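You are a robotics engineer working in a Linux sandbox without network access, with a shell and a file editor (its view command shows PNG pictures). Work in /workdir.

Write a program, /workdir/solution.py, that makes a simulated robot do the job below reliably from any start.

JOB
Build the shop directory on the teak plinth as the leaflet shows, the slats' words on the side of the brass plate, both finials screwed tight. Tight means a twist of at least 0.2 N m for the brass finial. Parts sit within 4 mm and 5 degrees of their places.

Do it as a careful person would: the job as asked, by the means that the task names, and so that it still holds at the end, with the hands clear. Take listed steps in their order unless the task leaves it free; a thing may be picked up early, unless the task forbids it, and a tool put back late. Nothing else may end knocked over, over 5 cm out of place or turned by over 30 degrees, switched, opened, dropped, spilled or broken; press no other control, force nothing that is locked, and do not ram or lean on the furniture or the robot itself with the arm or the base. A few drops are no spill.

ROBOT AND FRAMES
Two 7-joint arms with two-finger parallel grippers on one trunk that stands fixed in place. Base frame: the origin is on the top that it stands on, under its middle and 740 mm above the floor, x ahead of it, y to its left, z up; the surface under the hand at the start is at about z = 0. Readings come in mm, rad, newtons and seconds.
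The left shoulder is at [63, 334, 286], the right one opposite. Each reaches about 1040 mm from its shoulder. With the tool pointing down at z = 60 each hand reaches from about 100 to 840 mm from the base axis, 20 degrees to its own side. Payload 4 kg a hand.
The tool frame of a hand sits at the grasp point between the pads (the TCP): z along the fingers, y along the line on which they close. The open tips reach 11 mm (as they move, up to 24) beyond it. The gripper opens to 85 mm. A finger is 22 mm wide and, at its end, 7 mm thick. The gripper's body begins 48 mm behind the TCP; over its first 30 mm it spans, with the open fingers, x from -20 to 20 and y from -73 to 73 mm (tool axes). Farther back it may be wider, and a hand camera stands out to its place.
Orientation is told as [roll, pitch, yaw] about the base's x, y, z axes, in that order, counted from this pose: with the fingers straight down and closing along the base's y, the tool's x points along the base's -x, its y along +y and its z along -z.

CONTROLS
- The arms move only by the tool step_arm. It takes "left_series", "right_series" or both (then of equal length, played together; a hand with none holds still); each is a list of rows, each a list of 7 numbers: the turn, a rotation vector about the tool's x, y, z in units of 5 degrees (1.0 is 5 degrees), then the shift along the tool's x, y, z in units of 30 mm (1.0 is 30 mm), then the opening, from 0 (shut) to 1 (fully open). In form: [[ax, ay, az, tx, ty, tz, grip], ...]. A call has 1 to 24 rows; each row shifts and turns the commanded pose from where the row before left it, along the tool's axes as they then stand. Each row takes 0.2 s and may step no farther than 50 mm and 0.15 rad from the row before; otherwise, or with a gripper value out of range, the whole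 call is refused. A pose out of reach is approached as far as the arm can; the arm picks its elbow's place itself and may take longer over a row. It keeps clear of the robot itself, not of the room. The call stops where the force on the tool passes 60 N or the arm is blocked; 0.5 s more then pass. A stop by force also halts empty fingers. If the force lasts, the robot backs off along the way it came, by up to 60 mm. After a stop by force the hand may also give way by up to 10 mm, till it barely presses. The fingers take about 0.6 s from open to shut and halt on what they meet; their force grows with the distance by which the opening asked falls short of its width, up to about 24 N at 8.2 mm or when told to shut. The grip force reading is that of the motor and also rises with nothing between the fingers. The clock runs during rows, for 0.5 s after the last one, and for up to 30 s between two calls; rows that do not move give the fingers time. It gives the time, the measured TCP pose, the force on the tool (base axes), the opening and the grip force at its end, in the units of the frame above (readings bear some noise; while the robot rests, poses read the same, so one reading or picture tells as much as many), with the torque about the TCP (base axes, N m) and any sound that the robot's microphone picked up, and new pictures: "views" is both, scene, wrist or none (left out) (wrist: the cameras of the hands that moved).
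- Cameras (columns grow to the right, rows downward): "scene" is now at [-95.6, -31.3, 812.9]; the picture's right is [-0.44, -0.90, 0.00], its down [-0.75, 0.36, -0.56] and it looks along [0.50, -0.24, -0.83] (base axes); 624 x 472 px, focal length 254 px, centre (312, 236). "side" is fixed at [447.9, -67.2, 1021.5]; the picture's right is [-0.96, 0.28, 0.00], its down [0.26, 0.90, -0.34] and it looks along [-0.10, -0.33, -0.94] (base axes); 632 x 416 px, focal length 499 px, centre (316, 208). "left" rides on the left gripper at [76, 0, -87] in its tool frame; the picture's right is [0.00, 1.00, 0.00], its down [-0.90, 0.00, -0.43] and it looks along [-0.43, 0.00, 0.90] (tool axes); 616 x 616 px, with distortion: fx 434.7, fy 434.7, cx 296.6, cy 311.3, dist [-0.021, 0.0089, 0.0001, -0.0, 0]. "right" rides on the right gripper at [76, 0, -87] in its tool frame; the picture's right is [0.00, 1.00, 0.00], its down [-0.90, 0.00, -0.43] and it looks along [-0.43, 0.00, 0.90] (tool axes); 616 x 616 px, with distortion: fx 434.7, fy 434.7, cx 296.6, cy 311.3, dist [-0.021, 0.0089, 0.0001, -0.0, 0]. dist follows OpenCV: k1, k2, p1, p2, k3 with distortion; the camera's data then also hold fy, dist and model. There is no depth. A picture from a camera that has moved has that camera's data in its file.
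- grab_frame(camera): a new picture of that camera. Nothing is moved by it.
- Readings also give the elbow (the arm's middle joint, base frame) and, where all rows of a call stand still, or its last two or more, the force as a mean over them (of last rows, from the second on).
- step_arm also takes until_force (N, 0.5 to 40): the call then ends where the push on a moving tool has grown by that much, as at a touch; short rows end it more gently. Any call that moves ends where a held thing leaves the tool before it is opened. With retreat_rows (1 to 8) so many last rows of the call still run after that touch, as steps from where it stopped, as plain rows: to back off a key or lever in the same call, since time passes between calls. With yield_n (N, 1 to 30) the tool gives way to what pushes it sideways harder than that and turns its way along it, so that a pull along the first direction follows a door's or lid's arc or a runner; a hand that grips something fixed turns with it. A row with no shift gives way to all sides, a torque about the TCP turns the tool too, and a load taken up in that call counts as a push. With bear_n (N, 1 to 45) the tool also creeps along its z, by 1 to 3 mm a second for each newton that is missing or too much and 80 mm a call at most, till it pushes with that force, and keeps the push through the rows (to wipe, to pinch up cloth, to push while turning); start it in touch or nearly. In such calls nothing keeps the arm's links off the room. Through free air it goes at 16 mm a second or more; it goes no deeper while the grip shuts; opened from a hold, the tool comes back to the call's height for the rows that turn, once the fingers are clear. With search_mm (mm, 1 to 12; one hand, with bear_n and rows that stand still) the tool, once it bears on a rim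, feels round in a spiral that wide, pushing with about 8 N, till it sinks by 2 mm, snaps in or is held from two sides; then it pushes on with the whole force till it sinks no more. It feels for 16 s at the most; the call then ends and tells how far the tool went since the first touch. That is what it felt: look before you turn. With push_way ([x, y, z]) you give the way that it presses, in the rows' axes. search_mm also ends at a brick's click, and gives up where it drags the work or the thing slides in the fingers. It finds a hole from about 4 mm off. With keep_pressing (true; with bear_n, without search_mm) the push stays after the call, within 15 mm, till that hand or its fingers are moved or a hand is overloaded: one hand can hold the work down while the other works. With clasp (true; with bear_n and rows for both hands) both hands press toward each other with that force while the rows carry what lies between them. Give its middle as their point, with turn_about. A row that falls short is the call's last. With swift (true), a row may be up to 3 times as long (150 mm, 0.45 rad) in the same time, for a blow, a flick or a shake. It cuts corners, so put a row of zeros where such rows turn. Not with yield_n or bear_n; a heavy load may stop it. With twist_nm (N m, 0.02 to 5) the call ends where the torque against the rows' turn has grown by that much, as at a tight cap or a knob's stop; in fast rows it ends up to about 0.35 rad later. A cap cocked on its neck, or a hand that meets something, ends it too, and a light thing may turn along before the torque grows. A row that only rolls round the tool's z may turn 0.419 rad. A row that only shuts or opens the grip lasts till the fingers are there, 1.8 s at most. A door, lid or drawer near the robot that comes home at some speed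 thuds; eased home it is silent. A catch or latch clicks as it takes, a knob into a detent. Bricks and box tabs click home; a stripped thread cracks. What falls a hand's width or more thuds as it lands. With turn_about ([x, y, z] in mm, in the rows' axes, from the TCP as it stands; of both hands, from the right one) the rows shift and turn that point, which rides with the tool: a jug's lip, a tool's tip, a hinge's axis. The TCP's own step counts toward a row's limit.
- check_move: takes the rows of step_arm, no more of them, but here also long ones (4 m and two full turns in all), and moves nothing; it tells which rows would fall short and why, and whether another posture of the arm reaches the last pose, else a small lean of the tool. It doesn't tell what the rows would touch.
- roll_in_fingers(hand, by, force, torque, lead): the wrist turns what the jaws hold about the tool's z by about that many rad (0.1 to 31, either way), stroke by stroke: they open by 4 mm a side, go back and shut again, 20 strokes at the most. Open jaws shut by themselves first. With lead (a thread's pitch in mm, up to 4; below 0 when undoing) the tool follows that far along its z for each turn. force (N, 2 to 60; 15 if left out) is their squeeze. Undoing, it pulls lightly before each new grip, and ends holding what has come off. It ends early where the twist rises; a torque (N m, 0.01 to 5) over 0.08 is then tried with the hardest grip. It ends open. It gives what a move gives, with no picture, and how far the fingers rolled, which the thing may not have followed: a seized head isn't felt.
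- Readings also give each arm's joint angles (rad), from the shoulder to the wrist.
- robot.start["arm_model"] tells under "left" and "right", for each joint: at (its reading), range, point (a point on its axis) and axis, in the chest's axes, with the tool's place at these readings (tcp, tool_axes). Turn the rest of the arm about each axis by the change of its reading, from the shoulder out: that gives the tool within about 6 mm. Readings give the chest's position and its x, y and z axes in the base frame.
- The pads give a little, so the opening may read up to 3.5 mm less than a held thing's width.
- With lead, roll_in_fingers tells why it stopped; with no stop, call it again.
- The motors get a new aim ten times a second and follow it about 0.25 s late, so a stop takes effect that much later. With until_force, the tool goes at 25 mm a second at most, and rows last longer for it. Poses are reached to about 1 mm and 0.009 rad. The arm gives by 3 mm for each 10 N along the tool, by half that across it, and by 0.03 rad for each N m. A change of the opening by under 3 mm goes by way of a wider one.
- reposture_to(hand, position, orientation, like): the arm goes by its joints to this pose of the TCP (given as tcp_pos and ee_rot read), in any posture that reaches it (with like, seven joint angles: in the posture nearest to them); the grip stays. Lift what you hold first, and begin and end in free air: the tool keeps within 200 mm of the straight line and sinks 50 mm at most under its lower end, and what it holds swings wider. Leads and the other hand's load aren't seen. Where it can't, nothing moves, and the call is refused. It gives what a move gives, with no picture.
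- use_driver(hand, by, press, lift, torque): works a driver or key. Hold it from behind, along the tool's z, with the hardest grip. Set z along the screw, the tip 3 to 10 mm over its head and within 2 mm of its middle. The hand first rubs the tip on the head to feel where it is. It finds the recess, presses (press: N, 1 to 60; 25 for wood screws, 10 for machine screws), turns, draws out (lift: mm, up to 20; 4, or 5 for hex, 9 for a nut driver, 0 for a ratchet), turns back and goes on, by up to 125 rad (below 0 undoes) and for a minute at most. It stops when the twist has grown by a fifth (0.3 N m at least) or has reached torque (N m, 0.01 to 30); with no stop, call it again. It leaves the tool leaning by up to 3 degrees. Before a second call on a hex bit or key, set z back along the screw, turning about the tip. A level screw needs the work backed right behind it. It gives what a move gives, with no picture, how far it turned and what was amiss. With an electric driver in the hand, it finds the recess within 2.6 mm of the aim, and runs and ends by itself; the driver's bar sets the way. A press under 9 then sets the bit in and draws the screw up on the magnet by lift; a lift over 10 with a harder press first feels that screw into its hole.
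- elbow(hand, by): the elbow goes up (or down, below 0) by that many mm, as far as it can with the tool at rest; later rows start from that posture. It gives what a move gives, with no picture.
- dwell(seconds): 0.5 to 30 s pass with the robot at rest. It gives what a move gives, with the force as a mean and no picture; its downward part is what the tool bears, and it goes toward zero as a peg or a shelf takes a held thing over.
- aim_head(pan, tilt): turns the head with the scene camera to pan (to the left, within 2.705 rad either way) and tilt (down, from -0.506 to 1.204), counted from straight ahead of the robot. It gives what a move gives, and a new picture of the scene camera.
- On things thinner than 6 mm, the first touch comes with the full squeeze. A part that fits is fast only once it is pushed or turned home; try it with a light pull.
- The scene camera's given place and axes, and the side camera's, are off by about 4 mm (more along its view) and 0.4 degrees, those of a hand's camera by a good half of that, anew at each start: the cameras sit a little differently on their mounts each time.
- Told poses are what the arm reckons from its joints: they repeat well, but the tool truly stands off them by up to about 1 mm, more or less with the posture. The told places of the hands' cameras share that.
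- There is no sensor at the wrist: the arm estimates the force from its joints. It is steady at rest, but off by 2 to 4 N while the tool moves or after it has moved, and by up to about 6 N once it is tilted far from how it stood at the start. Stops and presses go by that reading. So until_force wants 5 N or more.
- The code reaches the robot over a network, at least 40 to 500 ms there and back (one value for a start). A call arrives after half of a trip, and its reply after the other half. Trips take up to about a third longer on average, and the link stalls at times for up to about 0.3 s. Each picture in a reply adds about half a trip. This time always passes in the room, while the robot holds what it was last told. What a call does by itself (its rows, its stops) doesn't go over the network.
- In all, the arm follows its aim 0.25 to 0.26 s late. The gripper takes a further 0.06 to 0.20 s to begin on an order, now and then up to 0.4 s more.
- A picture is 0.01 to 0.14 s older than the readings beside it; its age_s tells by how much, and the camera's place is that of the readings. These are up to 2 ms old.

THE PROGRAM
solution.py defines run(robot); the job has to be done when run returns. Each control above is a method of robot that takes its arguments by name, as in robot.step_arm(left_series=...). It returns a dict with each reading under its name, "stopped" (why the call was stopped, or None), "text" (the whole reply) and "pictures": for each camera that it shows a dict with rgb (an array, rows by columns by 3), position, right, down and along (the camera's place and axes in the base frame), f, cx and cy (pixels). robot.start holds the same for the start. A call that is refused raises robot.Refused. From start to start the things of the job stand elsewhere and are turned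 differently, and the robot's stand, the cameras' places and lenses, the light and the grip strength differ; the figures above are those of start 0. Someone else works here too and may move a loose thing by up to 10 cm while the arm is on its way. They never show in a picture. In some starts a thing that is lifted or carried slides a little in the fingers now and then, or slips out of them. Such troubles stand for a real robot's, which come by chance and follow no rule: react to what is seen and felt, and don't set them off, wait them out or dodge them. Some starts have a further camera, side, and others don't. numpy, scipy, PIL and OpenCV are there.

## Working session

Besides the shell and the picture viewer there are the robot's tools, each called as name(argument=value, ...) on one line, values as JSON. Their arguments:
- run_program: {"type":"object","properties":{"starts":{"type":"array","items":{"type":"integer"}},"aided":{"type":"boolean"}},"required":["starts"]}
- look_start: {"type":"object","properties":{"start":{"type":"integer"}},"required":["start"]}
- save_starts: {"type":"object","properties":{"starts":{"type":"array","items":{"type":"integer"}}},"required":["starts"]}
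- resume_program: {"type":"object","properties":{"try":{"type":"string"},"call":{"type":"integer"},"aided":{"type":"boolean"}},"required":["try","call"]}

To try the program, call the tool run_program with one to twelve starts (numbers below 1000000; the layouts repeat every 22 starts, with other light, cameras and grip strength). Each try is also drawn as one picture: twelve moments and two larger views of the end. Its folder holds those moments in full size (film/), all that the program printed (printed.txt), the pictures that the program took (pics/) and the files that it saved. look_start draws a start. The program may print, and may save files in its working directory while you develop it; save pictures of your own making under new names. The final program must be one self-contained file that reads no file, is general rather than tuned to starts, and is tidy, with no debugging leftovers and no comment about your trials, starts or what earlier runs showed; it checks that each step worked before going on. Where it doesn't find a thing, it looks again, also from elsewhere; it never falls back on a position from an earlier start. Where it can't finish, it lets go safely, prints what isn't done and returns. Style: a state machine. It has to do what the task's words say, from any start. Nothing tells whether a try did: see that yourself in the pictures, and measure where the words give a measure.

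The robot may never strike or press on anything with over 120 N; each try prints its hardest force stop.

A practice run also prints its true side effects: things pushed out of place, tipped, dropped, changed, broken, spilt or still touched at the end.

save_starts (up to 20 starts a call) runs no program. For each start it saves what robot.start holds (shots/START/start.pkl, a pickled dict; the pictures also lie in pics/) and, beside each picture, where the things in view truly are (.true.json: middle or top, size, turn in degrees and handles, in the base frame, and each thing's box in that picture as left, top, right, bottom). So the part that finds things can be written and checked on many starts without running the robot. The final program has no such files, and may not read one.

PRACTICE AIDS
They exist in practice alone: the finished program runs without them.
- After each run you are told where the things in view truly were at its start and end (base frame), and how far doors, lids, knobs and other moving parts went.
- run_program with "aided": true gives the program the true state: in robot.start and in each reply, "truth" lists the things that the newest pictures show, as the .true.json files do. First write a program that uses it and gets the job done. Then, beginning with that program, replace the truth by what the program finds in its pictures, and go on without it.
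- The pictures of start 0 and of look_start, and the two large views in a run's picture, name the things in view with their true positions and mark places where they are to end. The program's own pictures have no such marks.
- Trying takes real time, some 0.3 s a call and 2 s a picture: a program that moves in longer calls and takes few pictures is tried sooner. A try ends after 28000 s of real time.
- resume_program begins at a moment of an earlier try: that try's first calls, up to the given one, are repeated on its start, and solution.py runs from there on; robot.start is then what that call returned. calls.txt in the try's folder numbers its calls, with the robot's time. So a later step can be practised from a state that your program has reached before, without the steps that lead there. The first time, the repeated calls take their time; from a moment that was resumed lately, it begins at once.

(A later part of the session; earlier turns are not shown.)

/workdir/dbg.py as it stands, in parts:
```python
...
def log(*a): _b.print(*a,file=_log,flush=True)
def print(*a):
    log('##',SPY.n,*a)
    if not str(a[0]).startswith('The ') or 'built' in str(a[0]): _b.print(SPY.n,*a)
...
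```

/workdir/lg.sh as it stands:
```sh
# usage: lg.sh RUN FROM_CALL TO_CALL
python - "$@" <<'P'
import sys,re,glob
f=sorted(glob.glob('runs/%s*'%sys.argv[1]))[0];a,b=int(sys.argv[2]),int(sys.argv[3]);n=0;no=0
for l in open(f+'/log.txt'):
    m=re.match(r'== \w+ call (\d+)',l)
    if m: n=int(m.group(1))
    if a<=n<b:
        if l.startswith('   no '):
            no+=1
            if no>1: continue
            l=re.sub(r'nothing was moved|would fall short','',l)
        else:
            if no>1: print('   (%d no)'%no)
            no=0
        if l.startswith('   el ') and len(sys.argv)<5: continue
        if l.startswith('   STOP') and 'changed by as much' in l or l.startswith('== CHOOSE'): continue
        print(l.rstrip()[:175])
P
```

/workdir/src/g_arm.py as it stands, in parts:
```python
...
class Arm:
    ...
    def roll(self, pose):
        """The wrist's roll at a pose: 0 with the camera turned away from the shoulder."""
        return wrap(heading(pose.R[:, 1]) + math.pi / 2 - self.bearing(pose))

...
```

```bash
cd /workdir && sh lg.sh 022_start30 0 300 | cut -c1-170 | head -150
```

```text
== TAKE_STOCK call 0 t=0 cpu=0
  SURVEY
   view 0 call 3 left [206.9  26.7 450.5] lean34 roll-0
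   TEXT 6 right hand out of reach, approached as far as the arm can: row 1
   TEXT 19 right hand out of reach, approached as far as the arm can: row 1
   TEXT 27 right hand out of reach, approached as far as the arm can: row 1
   view 1 call 29 right [  33.1 -673.4  450.5] lean34 roll0
   view 2 call 29 right [  33.1 -673.4  450.5] lean34 roll0
   view 3 call 29 right [  33.1 -673.4  450.5] lean34 roll0
   view 4 call 29 right [  33.1 -673.4  450.5] lean34 roll0
   view 5 call 29 right [  33.1 -673.4  450.5] lean34 roll0
  stock plinth [ 354.4 -376.4   19.5] y142.3 t0.0 +z
  stock slat rack [162.8 -75.2   8.5] y-129.1 t0.0 +z
  stock post holder [ 617.6 -568.5   16. ] y119.9 t0.0 +z
  stock first post [ 631.8 -602.5  100. ] y27.4 t0.0 +z
  stock second post [ 594.4 -531.7  100. ] y29.9 t0.0 +z
  stock blue slat [150.1 -94.9  21. ] y140.3 t0.0 +z
  stock yellow slat [  94.9 -158.3   21. ] y140.5 t0.0 +z
  stock green slat [225.1   7.2  21. ] y140.4 t0.0 +z
  stock white slat [175.8 -61.9  21. ] y140.7 t0.0 +z
  stock red slat [ 121.6 -126.    21. ] y140.6 t0.0 +z
  stock black slat [200.  -26.8  21. ] y140.6 t0.0 +z
  stock top rail [ 412.7 -608.1    7. ] y145.5 t0.0 +z
  stock first finial [ 468.3 -526.3   12. ] y-2.1 t0.0 +z
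  stock second finial [ 542.5 -629.3   12. ] y-17.7 t0.0 +z
== FIND_PLINTH call 32 t=46 cpu=5
   view 6 call 36 right [ 369.7 -356.3  244.3] lean3 roll58
   view 7 call 42 right [ 312.3 -431.9  234.8] lean9 roll-96
  fit plinth [ 353.9 -376.5   19.5] y141.8 t0.0 +z m0.77 from [ 354.4 -376.4   19.5] y142.3 t0.0 +z TRUE d[-0.1  0.5 -0.5] y-38 t0
== LOCATE call 42 t=64 cpu=5 first post
   view 8 call 45 right [ 590.7 -517.2  260.2] lean6 roll-53
   view 9 call 48 right [ 582.1 -539.5  260.8] lean6 roll53
  fit first post [ 595.1 -532.9  100.4] y-61.9 t0.0 +z m0.88 from [ 594.4 -531.7  100. ] y29.9 t0.0 +z TRUE d[ 0.1  0.1 -0.1] y-62 t0
== PLAN call 48 t=72 cpu=5 first post
== FIT call 49 t=72 cpu=5 first post
  pick right first post grasp [ 0.  0. 80.] lean0
   view 10 call 52 right [ 595.5 -532.8  240.8] lean0 roll49
   push 55 [ 595.3 -532.4  180.3] short -0.1 F [1.3 0.4 0.9]
  picked 57 22.0
   view 11 call 61 right [ 286.1 -336.2  243.2] lean0 roll52
   view 12 call 63 right [ 292.2 -329.5  246.8] lean1 roll50
   view 13 call 65 right [ 295.  -325.7  246.6] lean1 roll48
## 65 Trouble: the first post does not sit in the fingers as it should.
== RECOVER call 65 t=92 cpu=6 first post
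## 67 Trouble: the first post slipped out of the fingers.
== RECOVER call 67 t=94 cpu=6 first post
== FIND_PLINTH call 69 t=97 cpu=6 first post
   view 14 call 77 right [ 310.3 -431.   234.8] lean9 roll-97
   view 15 call 83 right [ 369.8 -356.5  244.5] lean3 roll58
  fit plinth [ 354.2 -376.5   19.5] y-38.2 t0.0 +z m0.76 from [ 353.9 -376.5   19.5] y-38.2 t0.0 +z TRUE d[ 0.2  0.5 -0.5] y-38 t0
== LOCATE call 83 t=116 cpu=6 first post
   view 16 call 86 right [ 283.4 -316.   263.3] lean6 roll-51
   view 17 call 89 right [ 283.7 -339.3  263.3] lean6 roll51
  fit first post [ 199.  -392.6   11. ] y169.6 t0.0 -x m0.95 from [ 292.1 -327.7  102.4] y-38.2 t0.0 +z TRUE d[-1.1  0.3  0. ] y-158 t90
   view 18 call 92 right [ 222.8 -369.4  188.2] lean6 roll48
   view 19 call 95 right [ 206.6 -424.5  187.4] lean6 roll-37
  fit first post [ 198.9 -392.6   11. ] y169.6 t0.0 -x m0.93 from [ 199.  -392.6   11. ] y169.6 t0.0 -x TRUE d[-1.3  0.3  0. ] y-158 t90
== PLAN call 95 t=136 cpu=9 first post
== REGRASP call 95 t=136 cpu=9 first post
   no 99 left hand : row 4, 5, 6 (row 4: the arm would meet the other arm; short by 137.0 mm and 0.192 rad; no clear posture reaches the last pose from here)
   (41 no)
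  pick right first post grasp [-15.2   0.   -5.6] lean20
   view 20 call 144 right [ 224.3 -398.8   82.8] lean20 roll4
   push 147 [ 205.9 -395.    26. ] short -0.1 F [ 1.5  1.4 -0.1]
  picked 149 22.0
  put right [ 215.  -455.    11.2] y135.0 t0.0 -x lean20
   push 152 [ 219.1 -459.7   27.8] short 2.1 F [ 1.4 -0.8  4.2]
== LOCATE call 154 t=172 cpu=10 first post
   view 21 call 159 right [ 229.9 -440.1  162.8] lean6 roll68
   view 22 call 166 right [ 199.8 -470.4  162.8] lean6 roll-81
  fit first post [ 213.5 -453.8   11. ] y135.0 t0.0 -x m0.95 from [ 215. -455.   11.] y135.0 t0.0 -x TRUE d[-0.6  0.4  0. ] y135 t90
== PLAN call 166 t=189 cpu=11 first post
== REGRASP call 166 t=189 cpu=11 first post
   no 169 left hand : row 4, 5, 6 (row 4: the arm would meet the robot's body; short by 119.0 mm and 0.157 rad; no clear posture reaches the last pose from here; it
   (41 no)
  pick right first post grasp [-15.2   0.   -5.6] lean20
   view 23 call 214 right [ 232.4 -471.7   82.9] lean20 roll-4
   push 217 [ 218.1 -459.    26.1] short 0.0 F [-0.2 -0.8  0.5]
  picked 219 22.0
  put right [ 245.  -515.    11.2] y112.5 t0.0 -x lean20
   push 222 [ 247.7 -521.3   26.3] short 0.7 F [0.9 0.6 1. ]
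== LOCATE call 224 t=224 cpu=14 first post
   view 24 call 229 right [ 274.1 -503.3  184. ] lean6 roll55
   view 25 call 236 right [ 215.4 -526.8  184.2] lean6 roll-99
  fit first post [ 245.  -515.2   11. ] y112.5 t0.0 -x m0.95 from [ 245. -515.   11.] y112.5 t0.0 -x TRUE d[-0.4  0.4  0. ] y112 t90
== PLAN call 236 t=241 cpu=15 first post
== REGRASP call 236 t=241 cpu=15 first post
   no 239 left hand : row 4, 5, 6 (row 4: the arm would meet the other arm; short by 30.0 mm and 0.017 rad; no clear posture reaches the last pose from here; it doe
   (13 no)
  pick left first post grasp [-14.1  -0.  -45. ] lean38
   view 26 call 264 left [ 247.3 -522.6   72.6] lean38 roll13
   push 267 [ 263.  -554.9   24.9] short 0.2 F [-0.2  0.9  0.9]
  picked 269 22.0
  put left [95. 85. 94.] y180.0 t0.0 +z lean52
   push 277 [109.6  84.8  53. ] short 4.5 F [0.  2.8 1.3]
== LOCATE call 279 t=285 cpu=16 first post
   TEXT 287 right hand out of reach, approached as far as the arm can: row 1
   view 27 call 289 right [ 83.8  97.2 249.5] lean6 roll-133
   TEXT 295 right hand out of reach, approached as far as the arm can: row 1
   view 28 call 297 right [108.4  74.3 249.5] lean6 roll53
  fit first post [96.1 84.8 94.8] y-0.3 t0.0 +z m0.92 from [95. 85. 94.] y180.0 t0.0 +z TRUE d[ 0.1 -0.2  0.3] y0 t0
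== PLAN call 297 t=313 cpu=16 first post
== FIT call 298 t=313 cpu=16 first post
  pick right first post grasp [ 0.  0. 80.] lean0
   view 29 call 301 right [ 96.4  84.6 235.1] lean0 roll5
   push 304 [ 95.6  85.3 174.6] short -0.2 F [0.4 0.4 0.2]
  picked 306 22.0
   view 30 call 313 right [ 286.5 -335.   242.9] lean0 roll52
   view 31 call 315 right [ 291.  -330.2  242.4] lean0 roll51
   view 32 call 317 right [ 295.3 -324.   241.9] lean0 roll49
   load share 0.80 d [  0.4  -1.6 -27.9] [-0.1 -0.2 -0. ]
   plinth [ 353.9 -376.6   19.5] y-38.2 t0.0 +z socket d [-0.1 -0.3  0. ]
   peck touch [ 292.8 -326.4  241. ]
   steered 320 foot cam-0.87 side0.20 dz3.8
   push 321 [ 291.7 -326.9  232.5] short 0.5 F [ 0.1  1.5 -0.8] foot cam-0.67 side0.11 dz-8.5
   pecked True
   push 322 [ 292.2 -326.6  209.1] short 3.7 F [ 0.4 -1.1  8.6]
```

```bash
cd /workdir && sh lg.sh 022_start30 300 860 | cut -c1-170 | grep -v "   view\|   push\|steered\|TEXT" | head -150
```

```text
== LOCATE call 324 t=350 cpu=17 first post
  fit first post [ 292.1 -327.4  103.4] y-38.0 t0.0 +z m0.89 from [ 291.8 -327.8  102.4] y-38.2 t0.0 +z TRUE d[ 0.1 -0.4 -0.1] y-38 t0
## 332 The first post is in place.
== LOCATE call 332 t=364 cpu=17 second post
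  fit second post [ 564.5 -519.1  100.1] y-54.1 t0.0 +z m0.88 from [ 631.8 -602.5  100. ] y27.4 t0.0 +z TRUE d[ 0.5 -1.1 -0.4] y-54 t0
  fit second post [ 564.2 -518.5  100. ] y-54.1 t0.0 +z m0.91 from [ 564.5 -519.1  100.1] y-54.1 t0.0 +z TRUE d[ 0.2 -0.5 -0.5] y-54 t0
== TAKE_STOCK call 346 t=387 cpu=19 second post
  SURVEY
  stock plinth [ 353.9 -376.6   19.5] y-38.2 t0.0 +z
  stock slat rack [162.3 -76.3   8.5] y50.9 t0.0 +z
  stock post holder [ 542.1 -486.    16. ] y-54.9 t0.0 +z
  stock first post [ 291.8 -327.8  102.4] y-38.0 t0.0 +z
  stock second post [ 564.2 -518.5  100. ] y-54.1 t0.0 +z
  stock blue slat [150.7 -95.6  21. ] y-39.6 t0.0 +z
  stock yellow slat [  95.6 -158.5   21. ] y-38.4 t0.0 +z
  stock green slat [226.5   5.7  21. ] y-39.7 t0.0 +z
  stock white slat [176.3 -62.4  21. ] y-39.4 t0.0 +z
  stock red slat [ 123.  -126.8   21. ] y-39.3 t0.0 +z
  stock black slat [199.9 -26.5  21. ] y-38.8 t0.0 +z
  stock top rail [ 412.9 -607.7    7. ] y145.4 t0.0 +z
  stock first finial [ 468.3 -526.6   12. ] y30.3 t0.0 +z
  stock second finial [ 542.6 -630.    12. ] y25.8 t0.0 +z
== FIND_PLINTH call 379 t=432 cpu=22 second post
  fit plinth [ 354.2 -376.6   19.5] y-38.1 t0.0 +z m0.65 from [ 353.9 -376.6   19.5] y-38.2 t0.0 +z TRUE d[ 0.2  0.4 -0.5] y-38 t0
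== LOCATE call 389 t=449 cpu=22 second post
  fit second post [ 564.3 -518.5  100.5] y-54.1 t0.0 +z m0.87 from [ 564.2 -518.5  100. ] y-54.1 t0.0 +z TRUE d[ 0.3 -0.5  0. ] y-54 t0
== PLAN call 397 t=463 cpu=23 second post
== FIT call 398 t=463 cpu=23 second post
  pick right second post grasp [ 0.  0. 80.] lean0
  picked 406 22.0
   load share 0.88 d [-0.1 -1.7 -2.6] [ 0.1 -0.1  0.1]
   plinth [ 354.6 -376.2   19.5] y-38.0 t0.0 +z socket d [-0.1  0.1  0. ]
   peck touch [ 415.  -426.8  215.6]
   pecked True
== LOCATE call 424 t=500 cpu=23 second post
  fit second post [ 416.2 -425.2  103.2] y142.0 t0.0 +z m0.91 from [ 416.9 -424.9  102.4] y142.0 t0.0 +z TRUE d[ 0.2 -0.2 -0.3] y142 t0
## 433 The second post is in place.
== LOCATE call 433 t=513 cpu=24 blue slat
  fit blue slat [148.7 -93.6  21. ] y-39.2 t0.0 +z m0.96 from [150.7 -95.6  21. ] y-39.6 t0.0 +z TRUE d[1.7 0.4 0. ] y-39 t0
   read blue slat True [148.7 -93.6  21. ] y-39.2 t0.0 +z
== PLAN call 443 t=532 cpu=24 blue slat
== FIT call 446 t=536 cpu=24 blue slat
  pick right blue slat grasp [36.  0. 23.] lean0
  picked 458 6.0
   load share 0.94 d [-0.7 -0.  -1. ] [0.1 0.6 0.1]
   frame d [-0.7 -0.7  0. ]
== LOCATE call 467 t=580 cpu=25 blue slat
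  fit blue slat [ 353.  -375.2   52. ] y-38.0 t0.0 +z m0.90 from [ 354.6 -376.2   52. ] y-38.0 t0.0 +z TRUE d[-1.   0.8  0. ] y-38 t0
## 477 The blue slat is in place.
== LOCATE call 477 t=597 cpu=25 yellow slat
  fit yellow slat [  95.7 -158.9   21. ] y-39.3 t0.0 +z m0.97 from [  95.6 -158.5   21. ] y-38.4 t0.0 +z TRUE d[1.7 0.1 0. ] y-39 t0
   read yellow slat True [  95.7 -158.9   21. ] y-39.3 t0.0 +z
== PLAN call 487 t=616 cpu=26 yellow slat
== REGRASP call 489 t=620 cpu=26 yellow slat
  pick left yellow slat grasp [ 0.   0.  20.7] lean0
  picked 499 6.0
  put left [335.  85.  13.] y90.0 t0.0 +z lean0
== LOCATE call 508 t=650 cpu=26 yellow slat
  fit yellow slat [333.9  84.5  13. ] y90.1 t0.0 +z m0.99 from [335.  85.  13.] y90.0 t0.0 +z TRUE d[-0.1 -0.5  0. ] y90 t0
   read yellow slat True [333.9  84.5  13. ] y90.1 t0.0 +z
== PLAN call 526 t=681 cpu=27 yellow slat
== FIT call 527 t=681 cpu=27 yellow slat
  pick right yellow slat grasp [36.  0. 23.] lean0
## 535 Trouble: the yellow slat slipped out of the fingers.
== RECOVER call 535 t=693 cpu=27 yellow slat
   STOP 536 stopped in row 1 (right hand): the held thing left the tool; the commanded pose is now the
== FIND_PLINTH call 537 t=695 cpu=27 yellow slat
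  fit plinth [ 354.3 -376.2   19.5] y-38.2 t0.0 +z m0.56 from [ 354.6 -376.2   19.5] y-38.0 t0.0 +z TRUE d[ 0.3  0.8 -0.5] y-38 t0
== LOCATE call 552 t=721 cpu=27 yellow slat
  fit yellow slat [353.2  84.4   3.1] y88.3 t3.5 +y m0.99 from [334.3  84.5  15. ] y90.1 t0.1 +z TRUE d[ 0.2 -0.6  0.1] y88 t90
  fit yellow slat [353.1  84.6   3.1] y88.3 t0.0 +y m0.99 from [353.2  84.4   3.1] y88.3 t3.5 +y TRUE d[ 0.1 -0.4  0.1] y88 t90
   read yellow slat False [353.1  84.6   3.1] y88.3 t0.0 +y
== PLAN call 576 t=755 cpu=30 yellow slat
== REGRASP call 576 t=755 cpu=30 yellow slat
  pick right yellow slat grasp [33.7 22.8  0. ] lean20
  picked 587 26.0
  put left [ 305. -185.   13.] y-22.5 t0.0 +z lean0
== LOCATE call 619 t=837 cpu=31 yellow slat
  fit yellow slat [ 302.  -184.2   13. ] y-22.7 t0.0 +z m0.94 from [ 305. -185.   13.] y-22.5 t0.0 +z TRUE d[ 4.  -1.2  0. ] y-23 t0
   read yellow slat True [ 302.  -184.2   13. ] y-22.7 t0.0 +z
== PLAN call 639 t=869 cpu=31 yellow slat
== FIT call 640 t=869 cpu=31 yellow slat
  pick right yellow slat grasp [-36.   0.  23.] lean0
  picked 649 6.0
   load share 0.88 d [ 0.   0.3 -0.8] [-0.2  2.3  0.1]
   frame d [ 0.4 -0.4  0.1]
== LOCATE call 658 t=910 cpu=31 yellow slat
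  fit yellow slat [ 353.9 -374.8   78. ] y-38.2 t0.0 +z m0.88 from [ 354.3 -376.2   78. ] y-38.2 t0.0 +z TRUE d[-0.1  1.2  0. ] y-38 t0
## 670 The yellow slat is in place.
== LOCATE call 670 t=931 cpu=32 green slat
  fit green slat [242.8  15.7  21. ] y140.5 t0.0 +z m0.93 from [226.5   5.7  21. ] y-39.7 t0.0 +z TRUE d[-0.2 -0.3  0. ] y-39 t0
   read green slat True [242.8  15.7  21. ] y-39.5 t0.0 +z
== PLAN call 679 t=945 cpu=33 green slat
== FIT call 680 t=945 cpu=33 green slat
  pick right green slat grasp [-36.   0.  23.] lean0
## 689 Trouble: the green slat slipped out of the fingers.
== RECOVER call 689 t=961 cpu=33 green slat
   STOP 690 stopped in row 1 (right hand): the held thing left the tool; the commanded pose is now the
== FIND_PLINTH call 691 t=963 cpu=33 green slat
  fit plinth [ 354.4 -376.3   19.5] y-38.3 t0.0 +z m0.53 from [ 354.3 -376.2   19.5] y-38.2 t0.0 +z TRUE d[ 0.4  0.7 -0.5] y-38 t0
== LOCATE call 708 t=990 cpu=33 green slat
  fit green slat [241.   17.6  21. ] y-39.0 t0.0 +z m0.93 from [243.4  16.1  15. ] y-39.3 t0.1 +z TRUE d[-0.  -0.4  0. ] y-39 t0
   read green slat True [241.   17.6  21. ] y-39.0 t0.0 +z
== PLAN call 721 t=1009 cpu=34 green slat
== FIT call 722 t=1009 cpu=34 green slat
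  pick right green slat grasp [-36.   0.  23.] lean0
  picked 730 6.0
   load share 1.00 d [ 0.2 -0.   0.8] [-0.1 -0.8 -0. ]
   frame d [ 0.3 -0.1  0.1]
== LOCATE call 742 t=1051 cpu=34 green slat
  fit green slat [ 354.  -375.3  104. ] y-38.2 t0.0 +z m0.81 from [ 354.4 -376.3  104. ] y-38.3 t0.0 +z TRUE d[-1.   0.7  0. ] y-38 t0
## 754 The green slat is in place.
== LOCATE call 754 t=1072 cpu=35 white slat
  fit white slat [204.1 -61.   21. ] y140.6 t0.0 +z m0.99 from [176.3 -62.4  21. ] y-39.4 t0.0 +z TRUE d[0.1 0.  0. ] y-39 t0
== TAKE_STOCK call 762 t=1084 cpu=36 white slat
  SURVEY
  stock plinth [ 354.4 -376.3   19.5] y-38.3 t0.0 +z
  stock slat rack [178.4 -63.7   8.5] y50.4 t0.0 +z
  stock post holder [ 541.5 -484.8   16. ] y-54.5 t0.0 +z
  stock first post [ 292.4 -327.3  102.4] y-38.3 t0.0 +z
  stock second post [ 416.4 -425.2  102.4] y141.7 t0.0 +z
  stock blue slat [ 354.4 -376.3   52. ] y-38.3 t0.0 +z
  stock yellow slat [ 354.4 -376.3   78. ] y-38.3 t0.0 +z
  stock green slat [ 354.4 -376.3  104. ] y-38.2 t0.0 +z
  stock white slat [204.1 -61.   21. ] y-39.4 t0.0 +z
  stock red slat [ 137.7 -114.7   21. ] y-39.8 t0.0 +z
  stock black slat [217.7 -16.8  21. ] y-39.0 t0.0 +z
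  stock top rail [ 414.  -608.9    7. ] y145.4 t0.0 +z
  stock first finial [ 468.4 -526.6   12. ] y39.0 t0.0 +z
  stock second finial [ 542.4 -629.8   12. ] y17.4 t0.0 +z
== FIND_PLINTH call 804 t=1141 cpu=39 white slat
  fit plinth [ 354.2 -376.6   19.5] y-38.2 t0.0 +z m0.55 from [ 354.4 -376.3   19.5] y-38.3 t0.0 +z TRUE d[ 0.2  0.4 -0.5] y-38 t0
== LOCATE call 814 t=1160 cpu=40 white slat
  fit white slat [204.3 -60.9  21. ] y-39.2 t0.0 +z m0.99 from [204.1 -61.   21. ] y-39.4 t0.0 +z TRUE d[0.3 0.1 0. ] y-39 t0
   read white slat True [204.3 -60.9  21. ] y-39.2 t0.0 +z
== PLAN call 824 t=1171 cpu=40 white slat
== FIT call 825 t=1171 cpu=40 white slat
  pick right white slat grasp [36.  0. 23.] lean0
  picked 834 6.0
   load share 0.94 d [1.4 0.  3. ] [ 0.  -1.7 -0. ]
   frame d [-0.4  0.3  0.2]
== LOCATE call 846 t=1212 cpu=41 white slat
  fit white slat [ 352.8 -374.4  130. ] y-38.4 t0.0 +z m0.74 from [ 354.2 -376.6  130. ] y-38.2 t0.0 +z TRUE d[-1.2  1.6  0. ] y-38 t0
## 856 The white slat is in place.
== LOCATE call 856 t=1229 cpu=41 red slat
   no 861 left hand : row 10, 11, 12, 13, 14, 15, 16, 17, 18 (row 10: the arm would meet the robot's body; short by 12.0 mm and 0.052 rad; another posture of the ar
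   (3 no)
   no 865 left hand : row 9, 10, 11, 12, 13, 14, 15 (row 9: the arm would meet the robot's body; short by 11.0 mm and 0.035 rad; another posture of the arm reaches
   (3 no)
   no 869 left hand : row 10, 11, 12, 13, 14, 15, 16, 17, 18, 19, 20 (row 10: the arm would meet the robot's body; short by 9.0 mm and 0.052 rad; another posture of
```

```bash
cd /workdir && sh lg.sh 022_start30 860 950 x | cut -c1-200 | head -90
```

```text
== RECOVER call 894 t=1252 cpu=42 red slat
   el 895 step left tcp [225. -33. 188.] roll-77 elbow [216. 315. 676.] swivel 15 [  8.  22. -37. 126. 132. -33. -66.]
   el 896 step right tcp [ 366. -639.  380.] roll-0 elbow [ 141. -419.  689.] swivel -1 [-45.  17.   1.  73.  -0.  90.   1.]
== FIND_PLINTH call 896 t=1253 cpu=42 red slat
   TEXT 897 left hand out of reach, approached as far as the arm can: row 1
   el 897 elbo left tcp [225. -33. 188.] roll-77 elbow [201. 299. 681.] swivel 11 [ 15.  21. -28. 126. 128. -36. -61.]
   el 898 repo left tcp [225. -33. 188.] roll-77 elbow [167. 258. 686.] swivel 1 [ 36.  18.  -1. 127. 119. -44. -53.]
   el 900 step left tcp [159. 220. 470.] roll0 elbow [-111.  341.  670.] swivel -30 [   2.  -24.  -20.   92.  172. -110. -153.]
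   TEXT 901 left hand out of reach, approached as far as the arm can: row 1
   el 901 elbo left tcp [160. 219. 470.] roll0 elbow [-89. 383. 676.] swivel -20 [  17.  -22.  -14.   92.  175. -109. -162.]
   el 903 step right tcp [ 311. -432.  235.] roll-97 elbow [  52. -331.  707.] swivel -0 [-31.  -1.   1. 123. -10.  58. -90.]
   view 107 call 904 right [ 310.6 -431.9  235. ] lean9 roll-97
   el 907 step right tcp [ 319. -356.  258.] roll-1 elbow [  87. -344.  706.] swivel -1 [-18.   4. -12. 113.   1.  72.  -1.]
   el 909 step right tcp [ 376. -311.  235.] roll60 elbow [ 135. -353.  699.] swivel -6 [-13.  11. -28. 111.  14.  65.  50.]
   el 910 repo right tcp [ 376. -311.  235.] roll60 elbow [ 127. -324.  701.] swivel -1 [ 10.   9.  -1. 111.   9.  64.  56.]
   view 108 call 911 right [ 375.8 -311.   234.7] lean9 roll60
  fit plinth [ 354.1 -376.5   19.5] y-38.1 t0.0 +z m0.55 from [ 354.2 -376.6   19.5] y-38.2 t0.0 +z TRUE d[ 0.1  0.5 -0.5] y-38 t0
== LOCATE call 911 t=1278 cpu=43 red slat
   el 913 step right tcp [ 366. -639.  380.] roll-0 elbow [ 176. -388.  686.] swivel 11 [-24.  17.  32.  74.  -9.  91.   9.]
   el 914 repo right tcp [ 366. -639.  379.] roll-0 elbow [ 141. -418.  689.] swivel -1 [-45.  17.   1.  74.   0.  90.   1.]
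   TEXT 915 left hand out of reach, approached as far as the arm can: row 1
   el 915 elbo left tcp [160. 219. 470.] roll0 elbow [-89. 382. 676.] swivel -20 [  17.  -22.  -14.   92.  175. -109. -162.]
   no 916 left hand : row 10, 11, 12, 13, 14, 15, 16, 17, 18 (row 10: the arm would meet the robot's body; short by 12.0 mm and 0.052 rad; another posture of the ar
   (3 no)
   TEXT 919 left hand out of reach, approached as far as the arm can: row 1
   el 919 elbo left tcp [160. 219. 470.] roll0 elbow [-89. 382. 676.] swivel -20 [  17.  -22.  -14.   92.  175. -109. -162.]
   no 920 left hand : row 9, 10, 11, 12, 13, 14, 15 (row 9: the arm would meet the robot's body; short by 12.0 mm and 0.035 rad; another posture of the arm reaches
   (3 no)
   TEXT 923 left hand out of reach, approached as far as the arm can: row 1
   el 923 elbo left tcp [160. 219. 470.] roll0 elbow [-89. 382. 676.] swivel -20 [  17.  -22.  -14.   92.  175. -109. -162.]
   no 924 left hand : row 10, 11, 12, 13, 14, 15, 16, 17, 18, 19, 20 (row 10: the arm would meet the robot's body; short by 9.0 mm and 0.052 rad; another posture of
   (3 no)
   TEXT 927 left hand out of reach, approached as far as the arm can: row 1
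   el 927 elbo left tcp [160. 219. 470.] roll0 elbow [-89. 382. 676.] swivel -20 [  17.  -22.  -14.   92.  175. -109. -162.]
   no 928 left hand : row 11, 12, 13, 14, 15, 16, 17, 18 (row 11: the arm would meet the robot's body; short by 23.0 mm and 0.105 rad; another posture of the arm re
   (3 no)
   TEXT 931 left hand out of reach, approached as far as the arm can: row 1
   el 931 elbo left tcp [160. 219. 470.] roll0 elbow [-89. 382. 676.] swivel -20 [  17.  -22.  -14.   92.  175. -109. -162.]
   no 932 left hand : row 9, 10, 11, 12, 13, 14, 15, 16, 17 (row 9: the arm would meet the robot's body; short by 19.0 mm and 0.07 rad; another posture of the arm r
   (3 no)
   TEXT 935 left hand out of reach, approached as far as the arm can: row 1
   el 935 elbo left tcp [160. 219. 470.] roll0 elbow [-89. 382. 676.] swivel -20 [  17.  -22.  -14.   92.  175. -109. -162.]
   no 936 left hand : row 11, 12, 13, 14, 16 (row 11: joint 6, 7 at its end (1 is at the shoulder); short by 16.0 mm and 0.035 rad; another posture of the arm reach
   (3 no)
   TEXT 939 left hand out of reach, approached as far as the arm can: row 1
   el 939 elbo left tcp [160. 219. 470.] roll0 elbow [-89. 382. 676.] swivel -20 [  17.  -22.  -14.   92.  175. -109. -162.]
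   no 940 left hand : row 11, 12, 13, 14, 15 (row 11: joint 6, 7 at its end (1 is at the shoulder); short by 11.0 mm and 0.035 rad; another posture of the arm reach
   (3 no)
   TEXT 943 left hand out of reach, approached as far as the arm can: row 1
   el 943 elbo left tcp [160. 219. 470.] roll0 elbow [-89. 382. 676.] swivel -20 [  17.  -22.  -14.   92.  175. -109. -162.]
   no 944 left hand : row 11, 12, 13, 14, 15, 16, 17, 18, 19, 20 (row 11: the arm would meet the robot's body; short by 21.0 mm and 0.105 rad; another posture of th
   (3 no)
   TEXT 947 left hand out of reach, approached as far as the arm can: row 1
   el 947 elbo left tcp [160. 219. 470.] roll0 elbow [-89. 382. 676.] swivel -20 [  17.  -22.  -14.   92.  175. -109. -162.]
   TEXT 949 the left upper arm leant on something, up to 46 N
   el 949 step left tcp [225. -34. 186.] roll-77 elbow [219. 315. 675.] swivel 15 [  8.  23. -38. 126. 133. -32. -66.]
   STOP 949 stopped in row 14 (left hand): the arm was blocked (upper arm on something outside); the c
## 949 Trouble: the left arm did not get where it should (stopped in row 14 (left hand): the arm was blocked (upper arm on something outside); the commanded pose is now the me
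== RECOVER call 949 t=1304 cpu=44 red slat
   el 950 step left tcp [225. -34. 186.] roll-77 elbow [219. 315. 675.] swivel 15 [  8.  23. -38. 126. 133. -32. -66.]
   el 951 step right tcp [ 366. -639.  380.] roll-0 elbow [ 141. -418.  689.] swivel -1 [-45.  17.   1.  73.  -0.  90.   1.]
```

```bash
cd /workdir && cat > t39.py <<'E'
import re,glob,sys,numpy as np
for f in sorted(glob.glob('runs/%s_start*/log.txt'%sys.argv[1])):
    rows={'left':[],'right':[]}
    for l in open(f):
        m=re.match(r'   el (\d+) (\w+) (\w+) tcp \[(.*?)\] roll(-?\d+) elbow \[(.*?)\] swivel (-?\d+) \[(.*)\]',l)
        if m: rows[m.group(3)].append([int(m.group(1)),*map(float,m.group(4).split()),int(m.group(5)),*map(float,m.group(6).split()),int(m.group(7)),*map(float,m.group(8).split())])
    for side in rows:
        a=np.array(rows[side]);al=(a[:,5]+a[:,6])/2**.5;i=al.argmax()
        fl=a[abs(a[:,13])>90]
        print(f.split('/')[1],side,len(a),'max along %.0f at %d sw %d'%(al[i],a[i,0],a[i,8]),'max x %.0f'%a[:,5].max(),'swivel %d..%d'%(a[:,8].min(),a[:,8].max()),'|j5|>90:',len(fl),fl[:1,0],'j6<15:',(a[:,14]<15).sum(),a[a[:,14]<15][:4,0])
E
python t39.py 022; head -c 1500 runs/022_start30/calls.txt; ls runs/022_start30
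```

```text
022_start0 left 69 max along 342 at 207 sw 11 max x 244 swivel -26..14 |j5|>90: 0 [] j6<15: 0 []
022_start0 right 955 max along 211 at 582 sw 121 max x 420 swivel -25..121 |j5|>90: 0 [] j6<15: 4 [333. 334. 437. 438.]
022_start1 left 117 max along 351 at 145 sw 13 max x 277 swivel -30..35 |j5|>90: 0 [] j6<15: 10 [149. 151. 152. 153.]
022_start1 right 737 max along 153 at 1112 sw 97 max x 428 swivel -25..121 |j5|>90: 0 [] j6<15: 4 [337. 338. 567. 568.]
022_start11 left 68 max along 346 at 239 sw 12 max x 210 swivel -19..15 |j5|>90: 0 [] j6<15: 0 []
022_start11 right 522 max along 202 at 961 sw 106 max x 403 swivel -28..106 |j5|>90: 0 [] j6<15: 2 [354. 355.]
022_start14 left 77 max along 356 at 300 sw 14 max x 188 swivel -10..19 |j5|>90: 0 [] j6<15: 0 []
022_start14 right 126 max along -39 at 79 sw 8 max x 164 swivel -27..8 |j5|>90: 0 [] j6<15: 0 []
022_start2 left 71 max along 337 at 252 sw 10 max x 223 swivel -27..13 |j5|>90: 0 [] j6<15: 0 []
022_start2 right 686 max along 203 at 587 sw 118 max x 421 swivel -52..129 |j5|>90: 62 [1318.] j6<15: 73 [179. 180. 289. 290.]
022_start21 left 51 max along 340 at 193 sw 11 max x 223 swivel -8..12 |j5|>90: 0 [] j6<15: 0 []
022_start21 right 517 max along 206 at 539 sw 121 max x 405 swivel -27..121 |j5|>90: 0 [] j6<15: 4 [154. 155. 319. 320.]
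022_start28 left 65 max along 343 at 217 sw 11 max x 235 swivel -20..13 |j5|>90: 0 [] j6<15: 0 []
022_start28 right 621 max along 197 at 575 sw 117 max x 429 swivel -27..117 |j5|>90: 0 [] j6<15: 4 [356. 357. 471. 472.]
022_start30 left 222 max along 383 at 279 sw 11 max x 356 swivel -67..15 |j5|>90: 168 [613.] j6<15: 175 [598. 599. 600. 601.]
022_start30 right 406 max along 117 at 533 sw -7 max x 377 swivel -28..33 |j5|>90: 0 [] j6<15: 4 [456. 457. 647. 648.]
022_start37 left 64 max along 350 at 215 sw 13 max x 279 swivel -12..17 |j5|>90: 0 [] j6<15: 0 []
022_start37 right 501 max along 212 at 591 sw 107 max x 379 swivel -27..120 |j5|>90: 0 [] j6<15: 4 [235. 237. 334. 335.]
022_start43 left 67 max along 348 at 226 sw 12 max x 225 swivel -12..12 |j5|>90: 0 [] j6<15: 0 []
022_start43 right 606 max along 206 at 575 sw 120 max x 405 swivel -24..137 |j5|>90: 0 [] j6<15: 2 [356. 357.]
022_start5 left 82 max along 346 at 219 sw 12 max x 236 swivel -22..17 |j5|>90: 0 [] j6<15: 0 []
022_start5 right 580 max along 182 at 1097 sw 105 max x 433 swivel -25..115 |j5|>90: 0 [] j6<15: 8 [182. 183. 265. 266.]
022_start9 left 60 max along 338 at 1085 sw 7 max x 238 swivel -25..11 |j5|>90: 0 [] j6<15: 0 []
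022_start9 right 631 max along 206 at 730 sw 108 max x 471 swivel -81..135 |j5|>90: 17 [1032.] j6<15: 11 [ 251. 1023. 1024. 1025.]
1 0.2 s check_move
2 5.4 s step_arm
3 5.5 s grab_frame
4 6.6 s check_move
5 9.0 s step_arm
6 10.5 s elbow
7 12.8 s reposture_to
8 13.0 s check_move
9 13.1 s check_move
10 18.6 s step_arm
11 18.7 s check_move
12 22.6 s step_arm
13 22.7 s grab_frame
14 22.9 s check_move
15 25.4 s step_arm
16 25.6 s grab_frame
17 25.8 s check_move
18 28.2 s step_arm
19 29.2 s elbow
20 31.2 s reposture_to
21 31.4 s grab_frame
22 31.6 s check_move
23 34.1 s step_arm
24 34.2 s grab_frame
25 34.5 s check_move
26 36.9 s step_arm
27 38.3 s elbow
28 40.3 s reposture_to
29 40.4 s grab_frame
30 41.4 s check_move
31 44.7 s step_arm
32 46.5 s reposture_to
33 49.0 s check_move
34 53.2 s step_arm
35 55.2 s reposture_to
36 55.4 s grab_frame
37 55.8 s check_move
38 55.9 s check_move
39 61.4 s step_arm
40 61.5 s check_move
41 63.5 s step_arm
42 63.7 s grab_frame
43 64.1 s check_move
44 67.0 s step_arm
45 67.1 s grab_frame
46 67.5 s check_move
47 71.9 s step_arm
48 72.1 s grab_frame
49 72.5 s check_move
50 72.7 s check_move
51 74.6 s step_arm
52 74.7 s grab_frame
53 76.3 s step_arm
54 77.6 s step_arm
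55 80.2 s step_arm
56 81.5 s step_arm
57 83.7 s step_arm
58 83.9 s check_move
59 88.3 s step_arm
60 89.4 s step_arm
61 89.5 s grab_frame
62 90.6 s step_arm
63 90.8 s grab_frame
64 91.9 s step_arm
65 92.0 s grab_frame
66 93.2 s step_arm
67 94.4 s step_arm
68 95.3 s step_arm
69 96.8 s step_arm
70 98.3 s step_arm
71 100.3 s reposture_to
72 100.5 s check_move
73 100.6 s check_move
74 106.0 s step_arm
75 106.2 s check_mocalls.txt
film
film.png
log.txt
pics
printed.txt
snaps.pkl
solution.py
views.pkl
```

```bash
cd /workdir && awk '/== REGRASP call 576/,/== PLAN call 639/' runs/022_start30/log.txt | cut -c1-190; awk '/== REGRASP call 236/,/== PLAN call 297/' runs/022_start30/log.txt | grep -v "   no " | cut -c1-190
```

```text
== REGRASP call 576 t=755 cpu=30 yellow slat
  pick right yellow slat grasp [33.7 22.8  0. ] lean20
   el 581 step right tcp [354.  98.  82.] roll39 elbow [ 229. -149.  626.] swivel -0 [ 48.  36.   1. 108. -33.  24.  69.]
   view 73 call 582 right [353.6  97.6  82.1] lean20 roll39
   el 583 step right tcp [354.  98.  82.] roll39 elbow [ 229. -149.  627.] swivel -0 [ 48.  36.   1. 108. -33.  24.  70.]
   el 584 step right tcp [354. 108.  54.] roll39 elbow [ 247. -134.  608.] swivel -2 [ 47.  40.  -2. 107. -34.  21.  71.]
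   el 585 step right tcp [354. 118.  26.] roll38 elbow [ 260. -118.  589.] swivel -3 [ 48.  44.  -3. 106. -37.  17.  73.]
   push 585 [354.1 117.7  26.5] short 0.5 F [-0.3  0.1  2.4] 
   el 586 step right tcp [354. 118.  26.] roll38 elbow [ 262. -119.  589.] swivel -3 [ 47.  44.  -3. 106. -37.  17.  74.]
   el 587 step right tcp [354. 118.  66.] roll38 elbow [ 235. -130.  612.] swivel -0 [ 50.  39.   1. 105. -34.  23.  69.]
  picked 587 26.0
   el 590 step right tcp [ 467. -206.  352.] roll-28 elbow [ 105. -246.  696.] swivel 12 [ 66.  12.  43.  91.  12.  73. -20.]
   el 592 step right tcp [ 173. -261.  186.] roll-111 elbow [ 181. -172.  657.] swivel 27 [ 55.  27.  62. 129. -20.  80. -76.]
   el 594 step right tcp [ 180. -175.  117.] roll-134 elbow [ 280. -146.  594.] swivel 33 [ 42.  42.  55. 137. -48.  78. -73.]
   TEXT 595 right hand out of reach, approached as far as the arm can: row 1
   el 595 elbo right tcp [ 180. -175.  116.] roll-134 elbow [ 280. -268.  639.] swivel 9 [ 17.  32.  19. 136. -41.  61. -91.]
   el 596 step left tcp [159. 220. 469.] roll-0 elbow [-37. 445. 679.] swivel -1 [ 48. -21.   0.  92.   0. 108.   3.]
   el 598 step left tcp [192. -76. 179.] roll121 elbow [-139.  197.  632.] swivel -35 [ -37.  -34. -112.  135.  -16.   -3. -102.]
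   TEXT 599 left hand out of reach, approached as far as the arm can: row 1
   el 599 elbo left tcp [192. -77. 180.] roll121 elbow [-23. 200. 678.] swivel -12 [ -64.  -21. -151.  136.  -79.  -24.  -37.]
   el 600 repo left tcp [191. -77. 179.] roll121 elbow [-87. 201. 659.] swivel -24 [ -46.  -27. -127.  135.  -74.  -12.  -43.]
   el 601 step left tcp [ 224. -104.  137.] roll114 elbow [-36. 127. 642.] swivel -17 [ -69.  -32. -147.  134.  -47.  -20.  -67.]
   el 602 step left tcp [ 224. -104.  137.] roll114 elbow [-36. 127. 642.] swivel -17 [ -69.  -32. -147.  134.  -47.  -20.  -67.]
   el 603 step right tcp [ 180. -175.  117.] roll-134 elbow [ 279. -268.  640.] swivel 9 [ 17.  32.  19. 137. -41.  61. -91.]
   el 604 step right tcp [ 213. -202.  159.] roll-129 elbow [ 249. -285.  659.] swivel 10 [ 15.  27.  23. 129. -33.  72. -97.]
   el 605 step left tcp [ 224. -104.  137.] roll114 elbow [-36. 127. 642.] swivel -17 [ -69.  -32. -147.  134.  -47.  -20.  -67.]
   el 606 repo right tcp [ 213. -202.  160.] roll-129 elbow [ 245. -339.  664.] swivel -0 [  -1.   26.    2.  129.  -28.   67. -106.]
   el 608 step right tcp [ 367. -639.  380.] roll-0 elbow [ 151. -411.  689.] swivel 2 [-39.  17.   9.  73.  -2.  90.   3.]
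  put left [ 305. -185.   13.] y-22.5 t0.0 +z lean0
   TEXT 610 left hand out of reach, approached as far as the arm can: row 1
   el 610 elbo left tcp [ 224. -104.  137.] roll114 elbow [-12. 129. 649.] swivel -13 [ -75.  -30. -155.  134.  -54.  -24.  -60.]
   el 613 step left tcp [ 77. -98. 111.] roll-41 elbow [ 22.  78. 621.] swivel -21 [ -85.  -37. -148.  103.  141.  -60. -106.]
   el 615 step left tcp [ 264. -169.   58.] roll-134 elbow [ 60.  -1. 546.] swivel -31 [ -93.  -51. -141.   85.  144.  -55.  -16.]
   TEXT 616 left hand out of reach, approached as far as the arm can: row 1
   el 616 elbo left tcp [ 264. -168.   58.] roll-134 elbow [121.  27. 572.] swivel -14 [-105.  -47. -163.   86.  164.  -49.  -30.]
   el 617 step left tcp [ 262. -168.   38.] roll-134 elbow [ 89.   2. 549.] swivel -24 [ -98.  -51. -151.   86.  151.  -51.  -21.]
   push 617 [ 262.3 -167.7   38.2] short 3.1 F [0.2 1.8 7.6] 
   el 618 step left tcp [ 263. -168.   39.] roll-134 elbow [ 92.   1. 547.] swivel -24 [ -99.  -51. -151.   85.  151.  -52.  -21.]
   el 619 step left tcp [ 262. -166.   94.] roll-134 elbow [ 63.  12. 562.] swivel -30 [ -94.  -48. -141.   83.  147.  -61.  -18.]
== LOCATE call 619 t=837 cpu=31 yellow slat
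   TEXT 620 left hand out of reach, approached as far as the arm can: row 1
   el 620 elbo left tcp [ 263. -166.   94.] roll-134 elbow [132.  47. 589.] swivel -11 [-108.  -44. -167.   83.  169.  -55.  -34.]
   el 621 repo left tcp [ 262. -167.   94.] roll-134 elbow [ 63.  13. 563.] swivel -30 [ -94.  -48. -141.   83.  147.  -61.  -19.]
   el 624 step left tcp [169. 204. 454.] roll-6 elbow [-120.  188.  639.] swivel -63 [ -40.  -32.  -32.   94.  162. -114. -119.]
   el 626 step left tcp [159. 219. 470.] roll-0 elbow [-119.  182.  637.] swivel -67 [ -41.  -33.  -28.   92.  163. -117. -121.]
   TEXT 627 left hand out of reach, approached as far as the arm can: row 1
   el 627 elbo left tcp [160. 220. 470.] roll-1 elbow [-105.  352.  672.] swivel -27 [   6.  -23.  -18.   92.  172. -110. -155.]
   el 628 repo left tcp [160. 219. 470.] roll-0 elbow [-90. 382. 676.] swivel -20 [  17.  -22.  -14.   92.  174. -109. -162.]
   el 629 step right tcp [ 367. -639.  380.] roll-0 elbow [ 151. -411.  689.] swivel 2 [-39.  17.   9.  73.  -2.  90.   3.]
   el 631 step right tcp [ 280. -247.  199.] roll-117 elbow [  12. -328.  704.] swivel 2 [  -9.   -6.  -11.  137.  -21.   45. -100.]
   view 74 call 632 right [ 279.5 -246.7  198.9] lean14 roll-117
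   el 635 step right tcp [ 271. -244.  235.] roll-28 elbow [   3. -342.  703.] swivel 3 [  7.  -8. -14. 128.  -1.  57. -23.]
   el 637 step right tcp [ 289. -195.  145.] roll0 elbow [ 100. -327.  705.] swivel -2 [ 12.   6. -19. 138.   3.  28.  -2.]
   el 638 repo right tcp [ 289. -195.  144.] roll0 elbow [  96. -319.  705.] swivel -1 [ 26.   5.  -4. 139.  -0.  28.   2.]
   view 75 call 639 right [ 289.3 -195.   144.3] lean8 roll0
  fit yellow slat [ 302.  -184.2   13. ] y-22.7 t0.0 +z m0.94 from [ 305. -185.   13.] y-22.5 t0.0 +z TRUE d[ 4.  -1.2  0. ] y-23 t0
   read yellow slat True [ 302.  -184.2   13. ] y-22.7 t0.0 +z
== PLAN call 639 t=869 cpu=31 yellow slat
== REGRASP call 236 t=241 cpu=15 first post
   el 238 step right tcp [ 367. -639.  380.] roll0 elbow [ 130. -433.  688.] swivel -6 [-53.  17. -12.  73.   3.  90.  -3.]
  pick left first post grasp [-14.1  -0.  -45. ] lean38
   el 261 step left tcp [ 251. -512.   79.] roll13 elbow [151. -49. 445.] swivel 9 [ 77.  68.  -8.  45.  27.  33. -28.]
   el 263 step left tcp [ 247. -523.   73.] roll13 elbow [149. -55. 430.] swivel 10 [ 78.  70.  -8.  41.  26.  34. -28.]
   view 26 call 264 left [ 247.3 -522.6   72.6] lean38 roll13
   el 265 step left tcp [ 247. -522.   72.] roll13 elbow [149. -55. 430.] swivel 10 [ 78.  70.  -8.  41.  26.  34. -28.]
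   el 266 step left tcp [ 256. -538.   48.] roll12 elbow [154. -66. 393.] swivel 12 [ 78.  75.  -9.  34.  26.  36. -25.]
   el 267 step left tcp [ 263. -555.   25.] roll12 elbow [154. -76. 344.] swivel 14 [ 78.  82. -11.  22.  25.  40. -21.]
   push 267 [ 263.  -554.9   24.9] short 0.2 F [-0.2  0.9  0.9] 
   el 268 step left tcp [ 263. -555.   26.] roll12 elbow [154. -76. 345.] swivel 14 [ 78.  82. -11.  22.  25.  40. -22.]
   el 269 step left tcp [ 264. -556.   64.] roll12 elbow [153. -73. 365.] swivel 14 [ 78.  79. -11.  22.  24.  43. -21.]
  picked 269 22.0
  put left [95. 85. 94.] y180.0 t0.0 +z lean52
   el 272 step left tcp [ 320. -170.  286.] roll25 elbow [210. 116. 615.] swivel 10 [ 56.  39. -13.  56.   7.  88. -29.]
   el 274 step left tcp [112.  84.  83.] roll40 elbow [334. 186. 571.] swivel 13 [ 29.  47. -16. 118. -25.  58. -22.]
   el 276 step left tcp [110.  85.  70.] roll41 elbow [344. 181. 559.] swivel 13 [ 29.  50. -16. 119. -25.  57. -21.]
   el 277 step left tcp [110.  85.  53.] roll40 elbow [356. 175. 542.] swivel 13 [ 29.  53. -15. 118. -25.  55. -19.]
   STOP 277 stopped in row 9 (left hand): the force on the tool changed by as much as was asked; the c
   push 277 [109.6  84.8  53. ] short 4.5 F [0.  2.8 1.3] 
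   el 278 step left tcp [110.  85.  53.] roll40 elbow [356. 175. 542.] swivel 13 [ 29.  53. -15. 118. -25.  55. -19.]
   el 279 step left tcp [157.  85.  90.] roll36 elbow [345. 197. 566.] swivel 11 [ 26.  48. -14. 111. -22.  66. -22.]
== LOCATE call 279 t=285 cpu=16 first post
   el 281 step left tcp [159. 219. 470.] roll-0 elbow [-73. 404. 678.] swivel -13 [ 27. -21. -10.  92.  -4. 109.  13.]
   el 284 step right tcp [187.  45. 265.] roll-117 elbow [ 165. -265.  688.] swivel -15 [  35.   18.  -42.   99.    8.   65. -127.]
   el 286 step right tcp [ 84.  98. 249.] roll-133 elbow [ 160. -211.  677.] swivel -18 [  53.   22.  -43.   97.   12.   62. -147.]
   TEXT 287 right hand out of reach, approached as far as the arm can: row 1
   el 287 elbo right tcp [ 84.  98. 249.] roll-133 elbow [ 138. -212.  682.] swivel -13 [  59.   20.  -33.   97.    8.   61. -142.]
   el 288 repo right tcp [ 84.  97. 250.] roll-133 elbow [  81. -211.  689.] swivel -1 [  83.   17.   -1.   98.   -5.   61. -130.]
   view 27 call 289 right [ 83.8  97.2 249.5] lean6 roll-133
   el 292 step right tcp [ 93.  58. 249.] roll13 elbow [ 131. -196.  678.] swivel -13 [ 65.  21. -30.  94.  12.  73.   2.]
   el 294 step right tcp [108.  74. 249.] roll53 elbow [ 149. -189.  672.] swivel -18 [ 60.  24. -38.  94.  19.  73.  37.]
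   TEXT 295 right hand out of reach, approached as far as the arm can: row 1
   el 295 elbo right tcp [108.  74. 249.] roll53 elbow [ 125. -192.  678.] swivel -12 [ 67.  22. -27.  94.  15.  72.  41.]
   el 296 repo right tcp [108.  74. 250.] roll53 elbow [  79. -193.  683.] swivel -2 [85. 19. -3. 94.  6. 70. 50.]
   view 28 call 297 right [108.4  74.3 249.5] lean6 roll53
  fit first post [96.1 84.8 94.8] y-0.3 t0.0 +z m0.92 from [95. 85. 94.] y180.0 t0.0 +z TRUE d[ 0.1 -0.2  0.3] y0 t0
== PLAN call 297 t=313 cpu=16 first post
```

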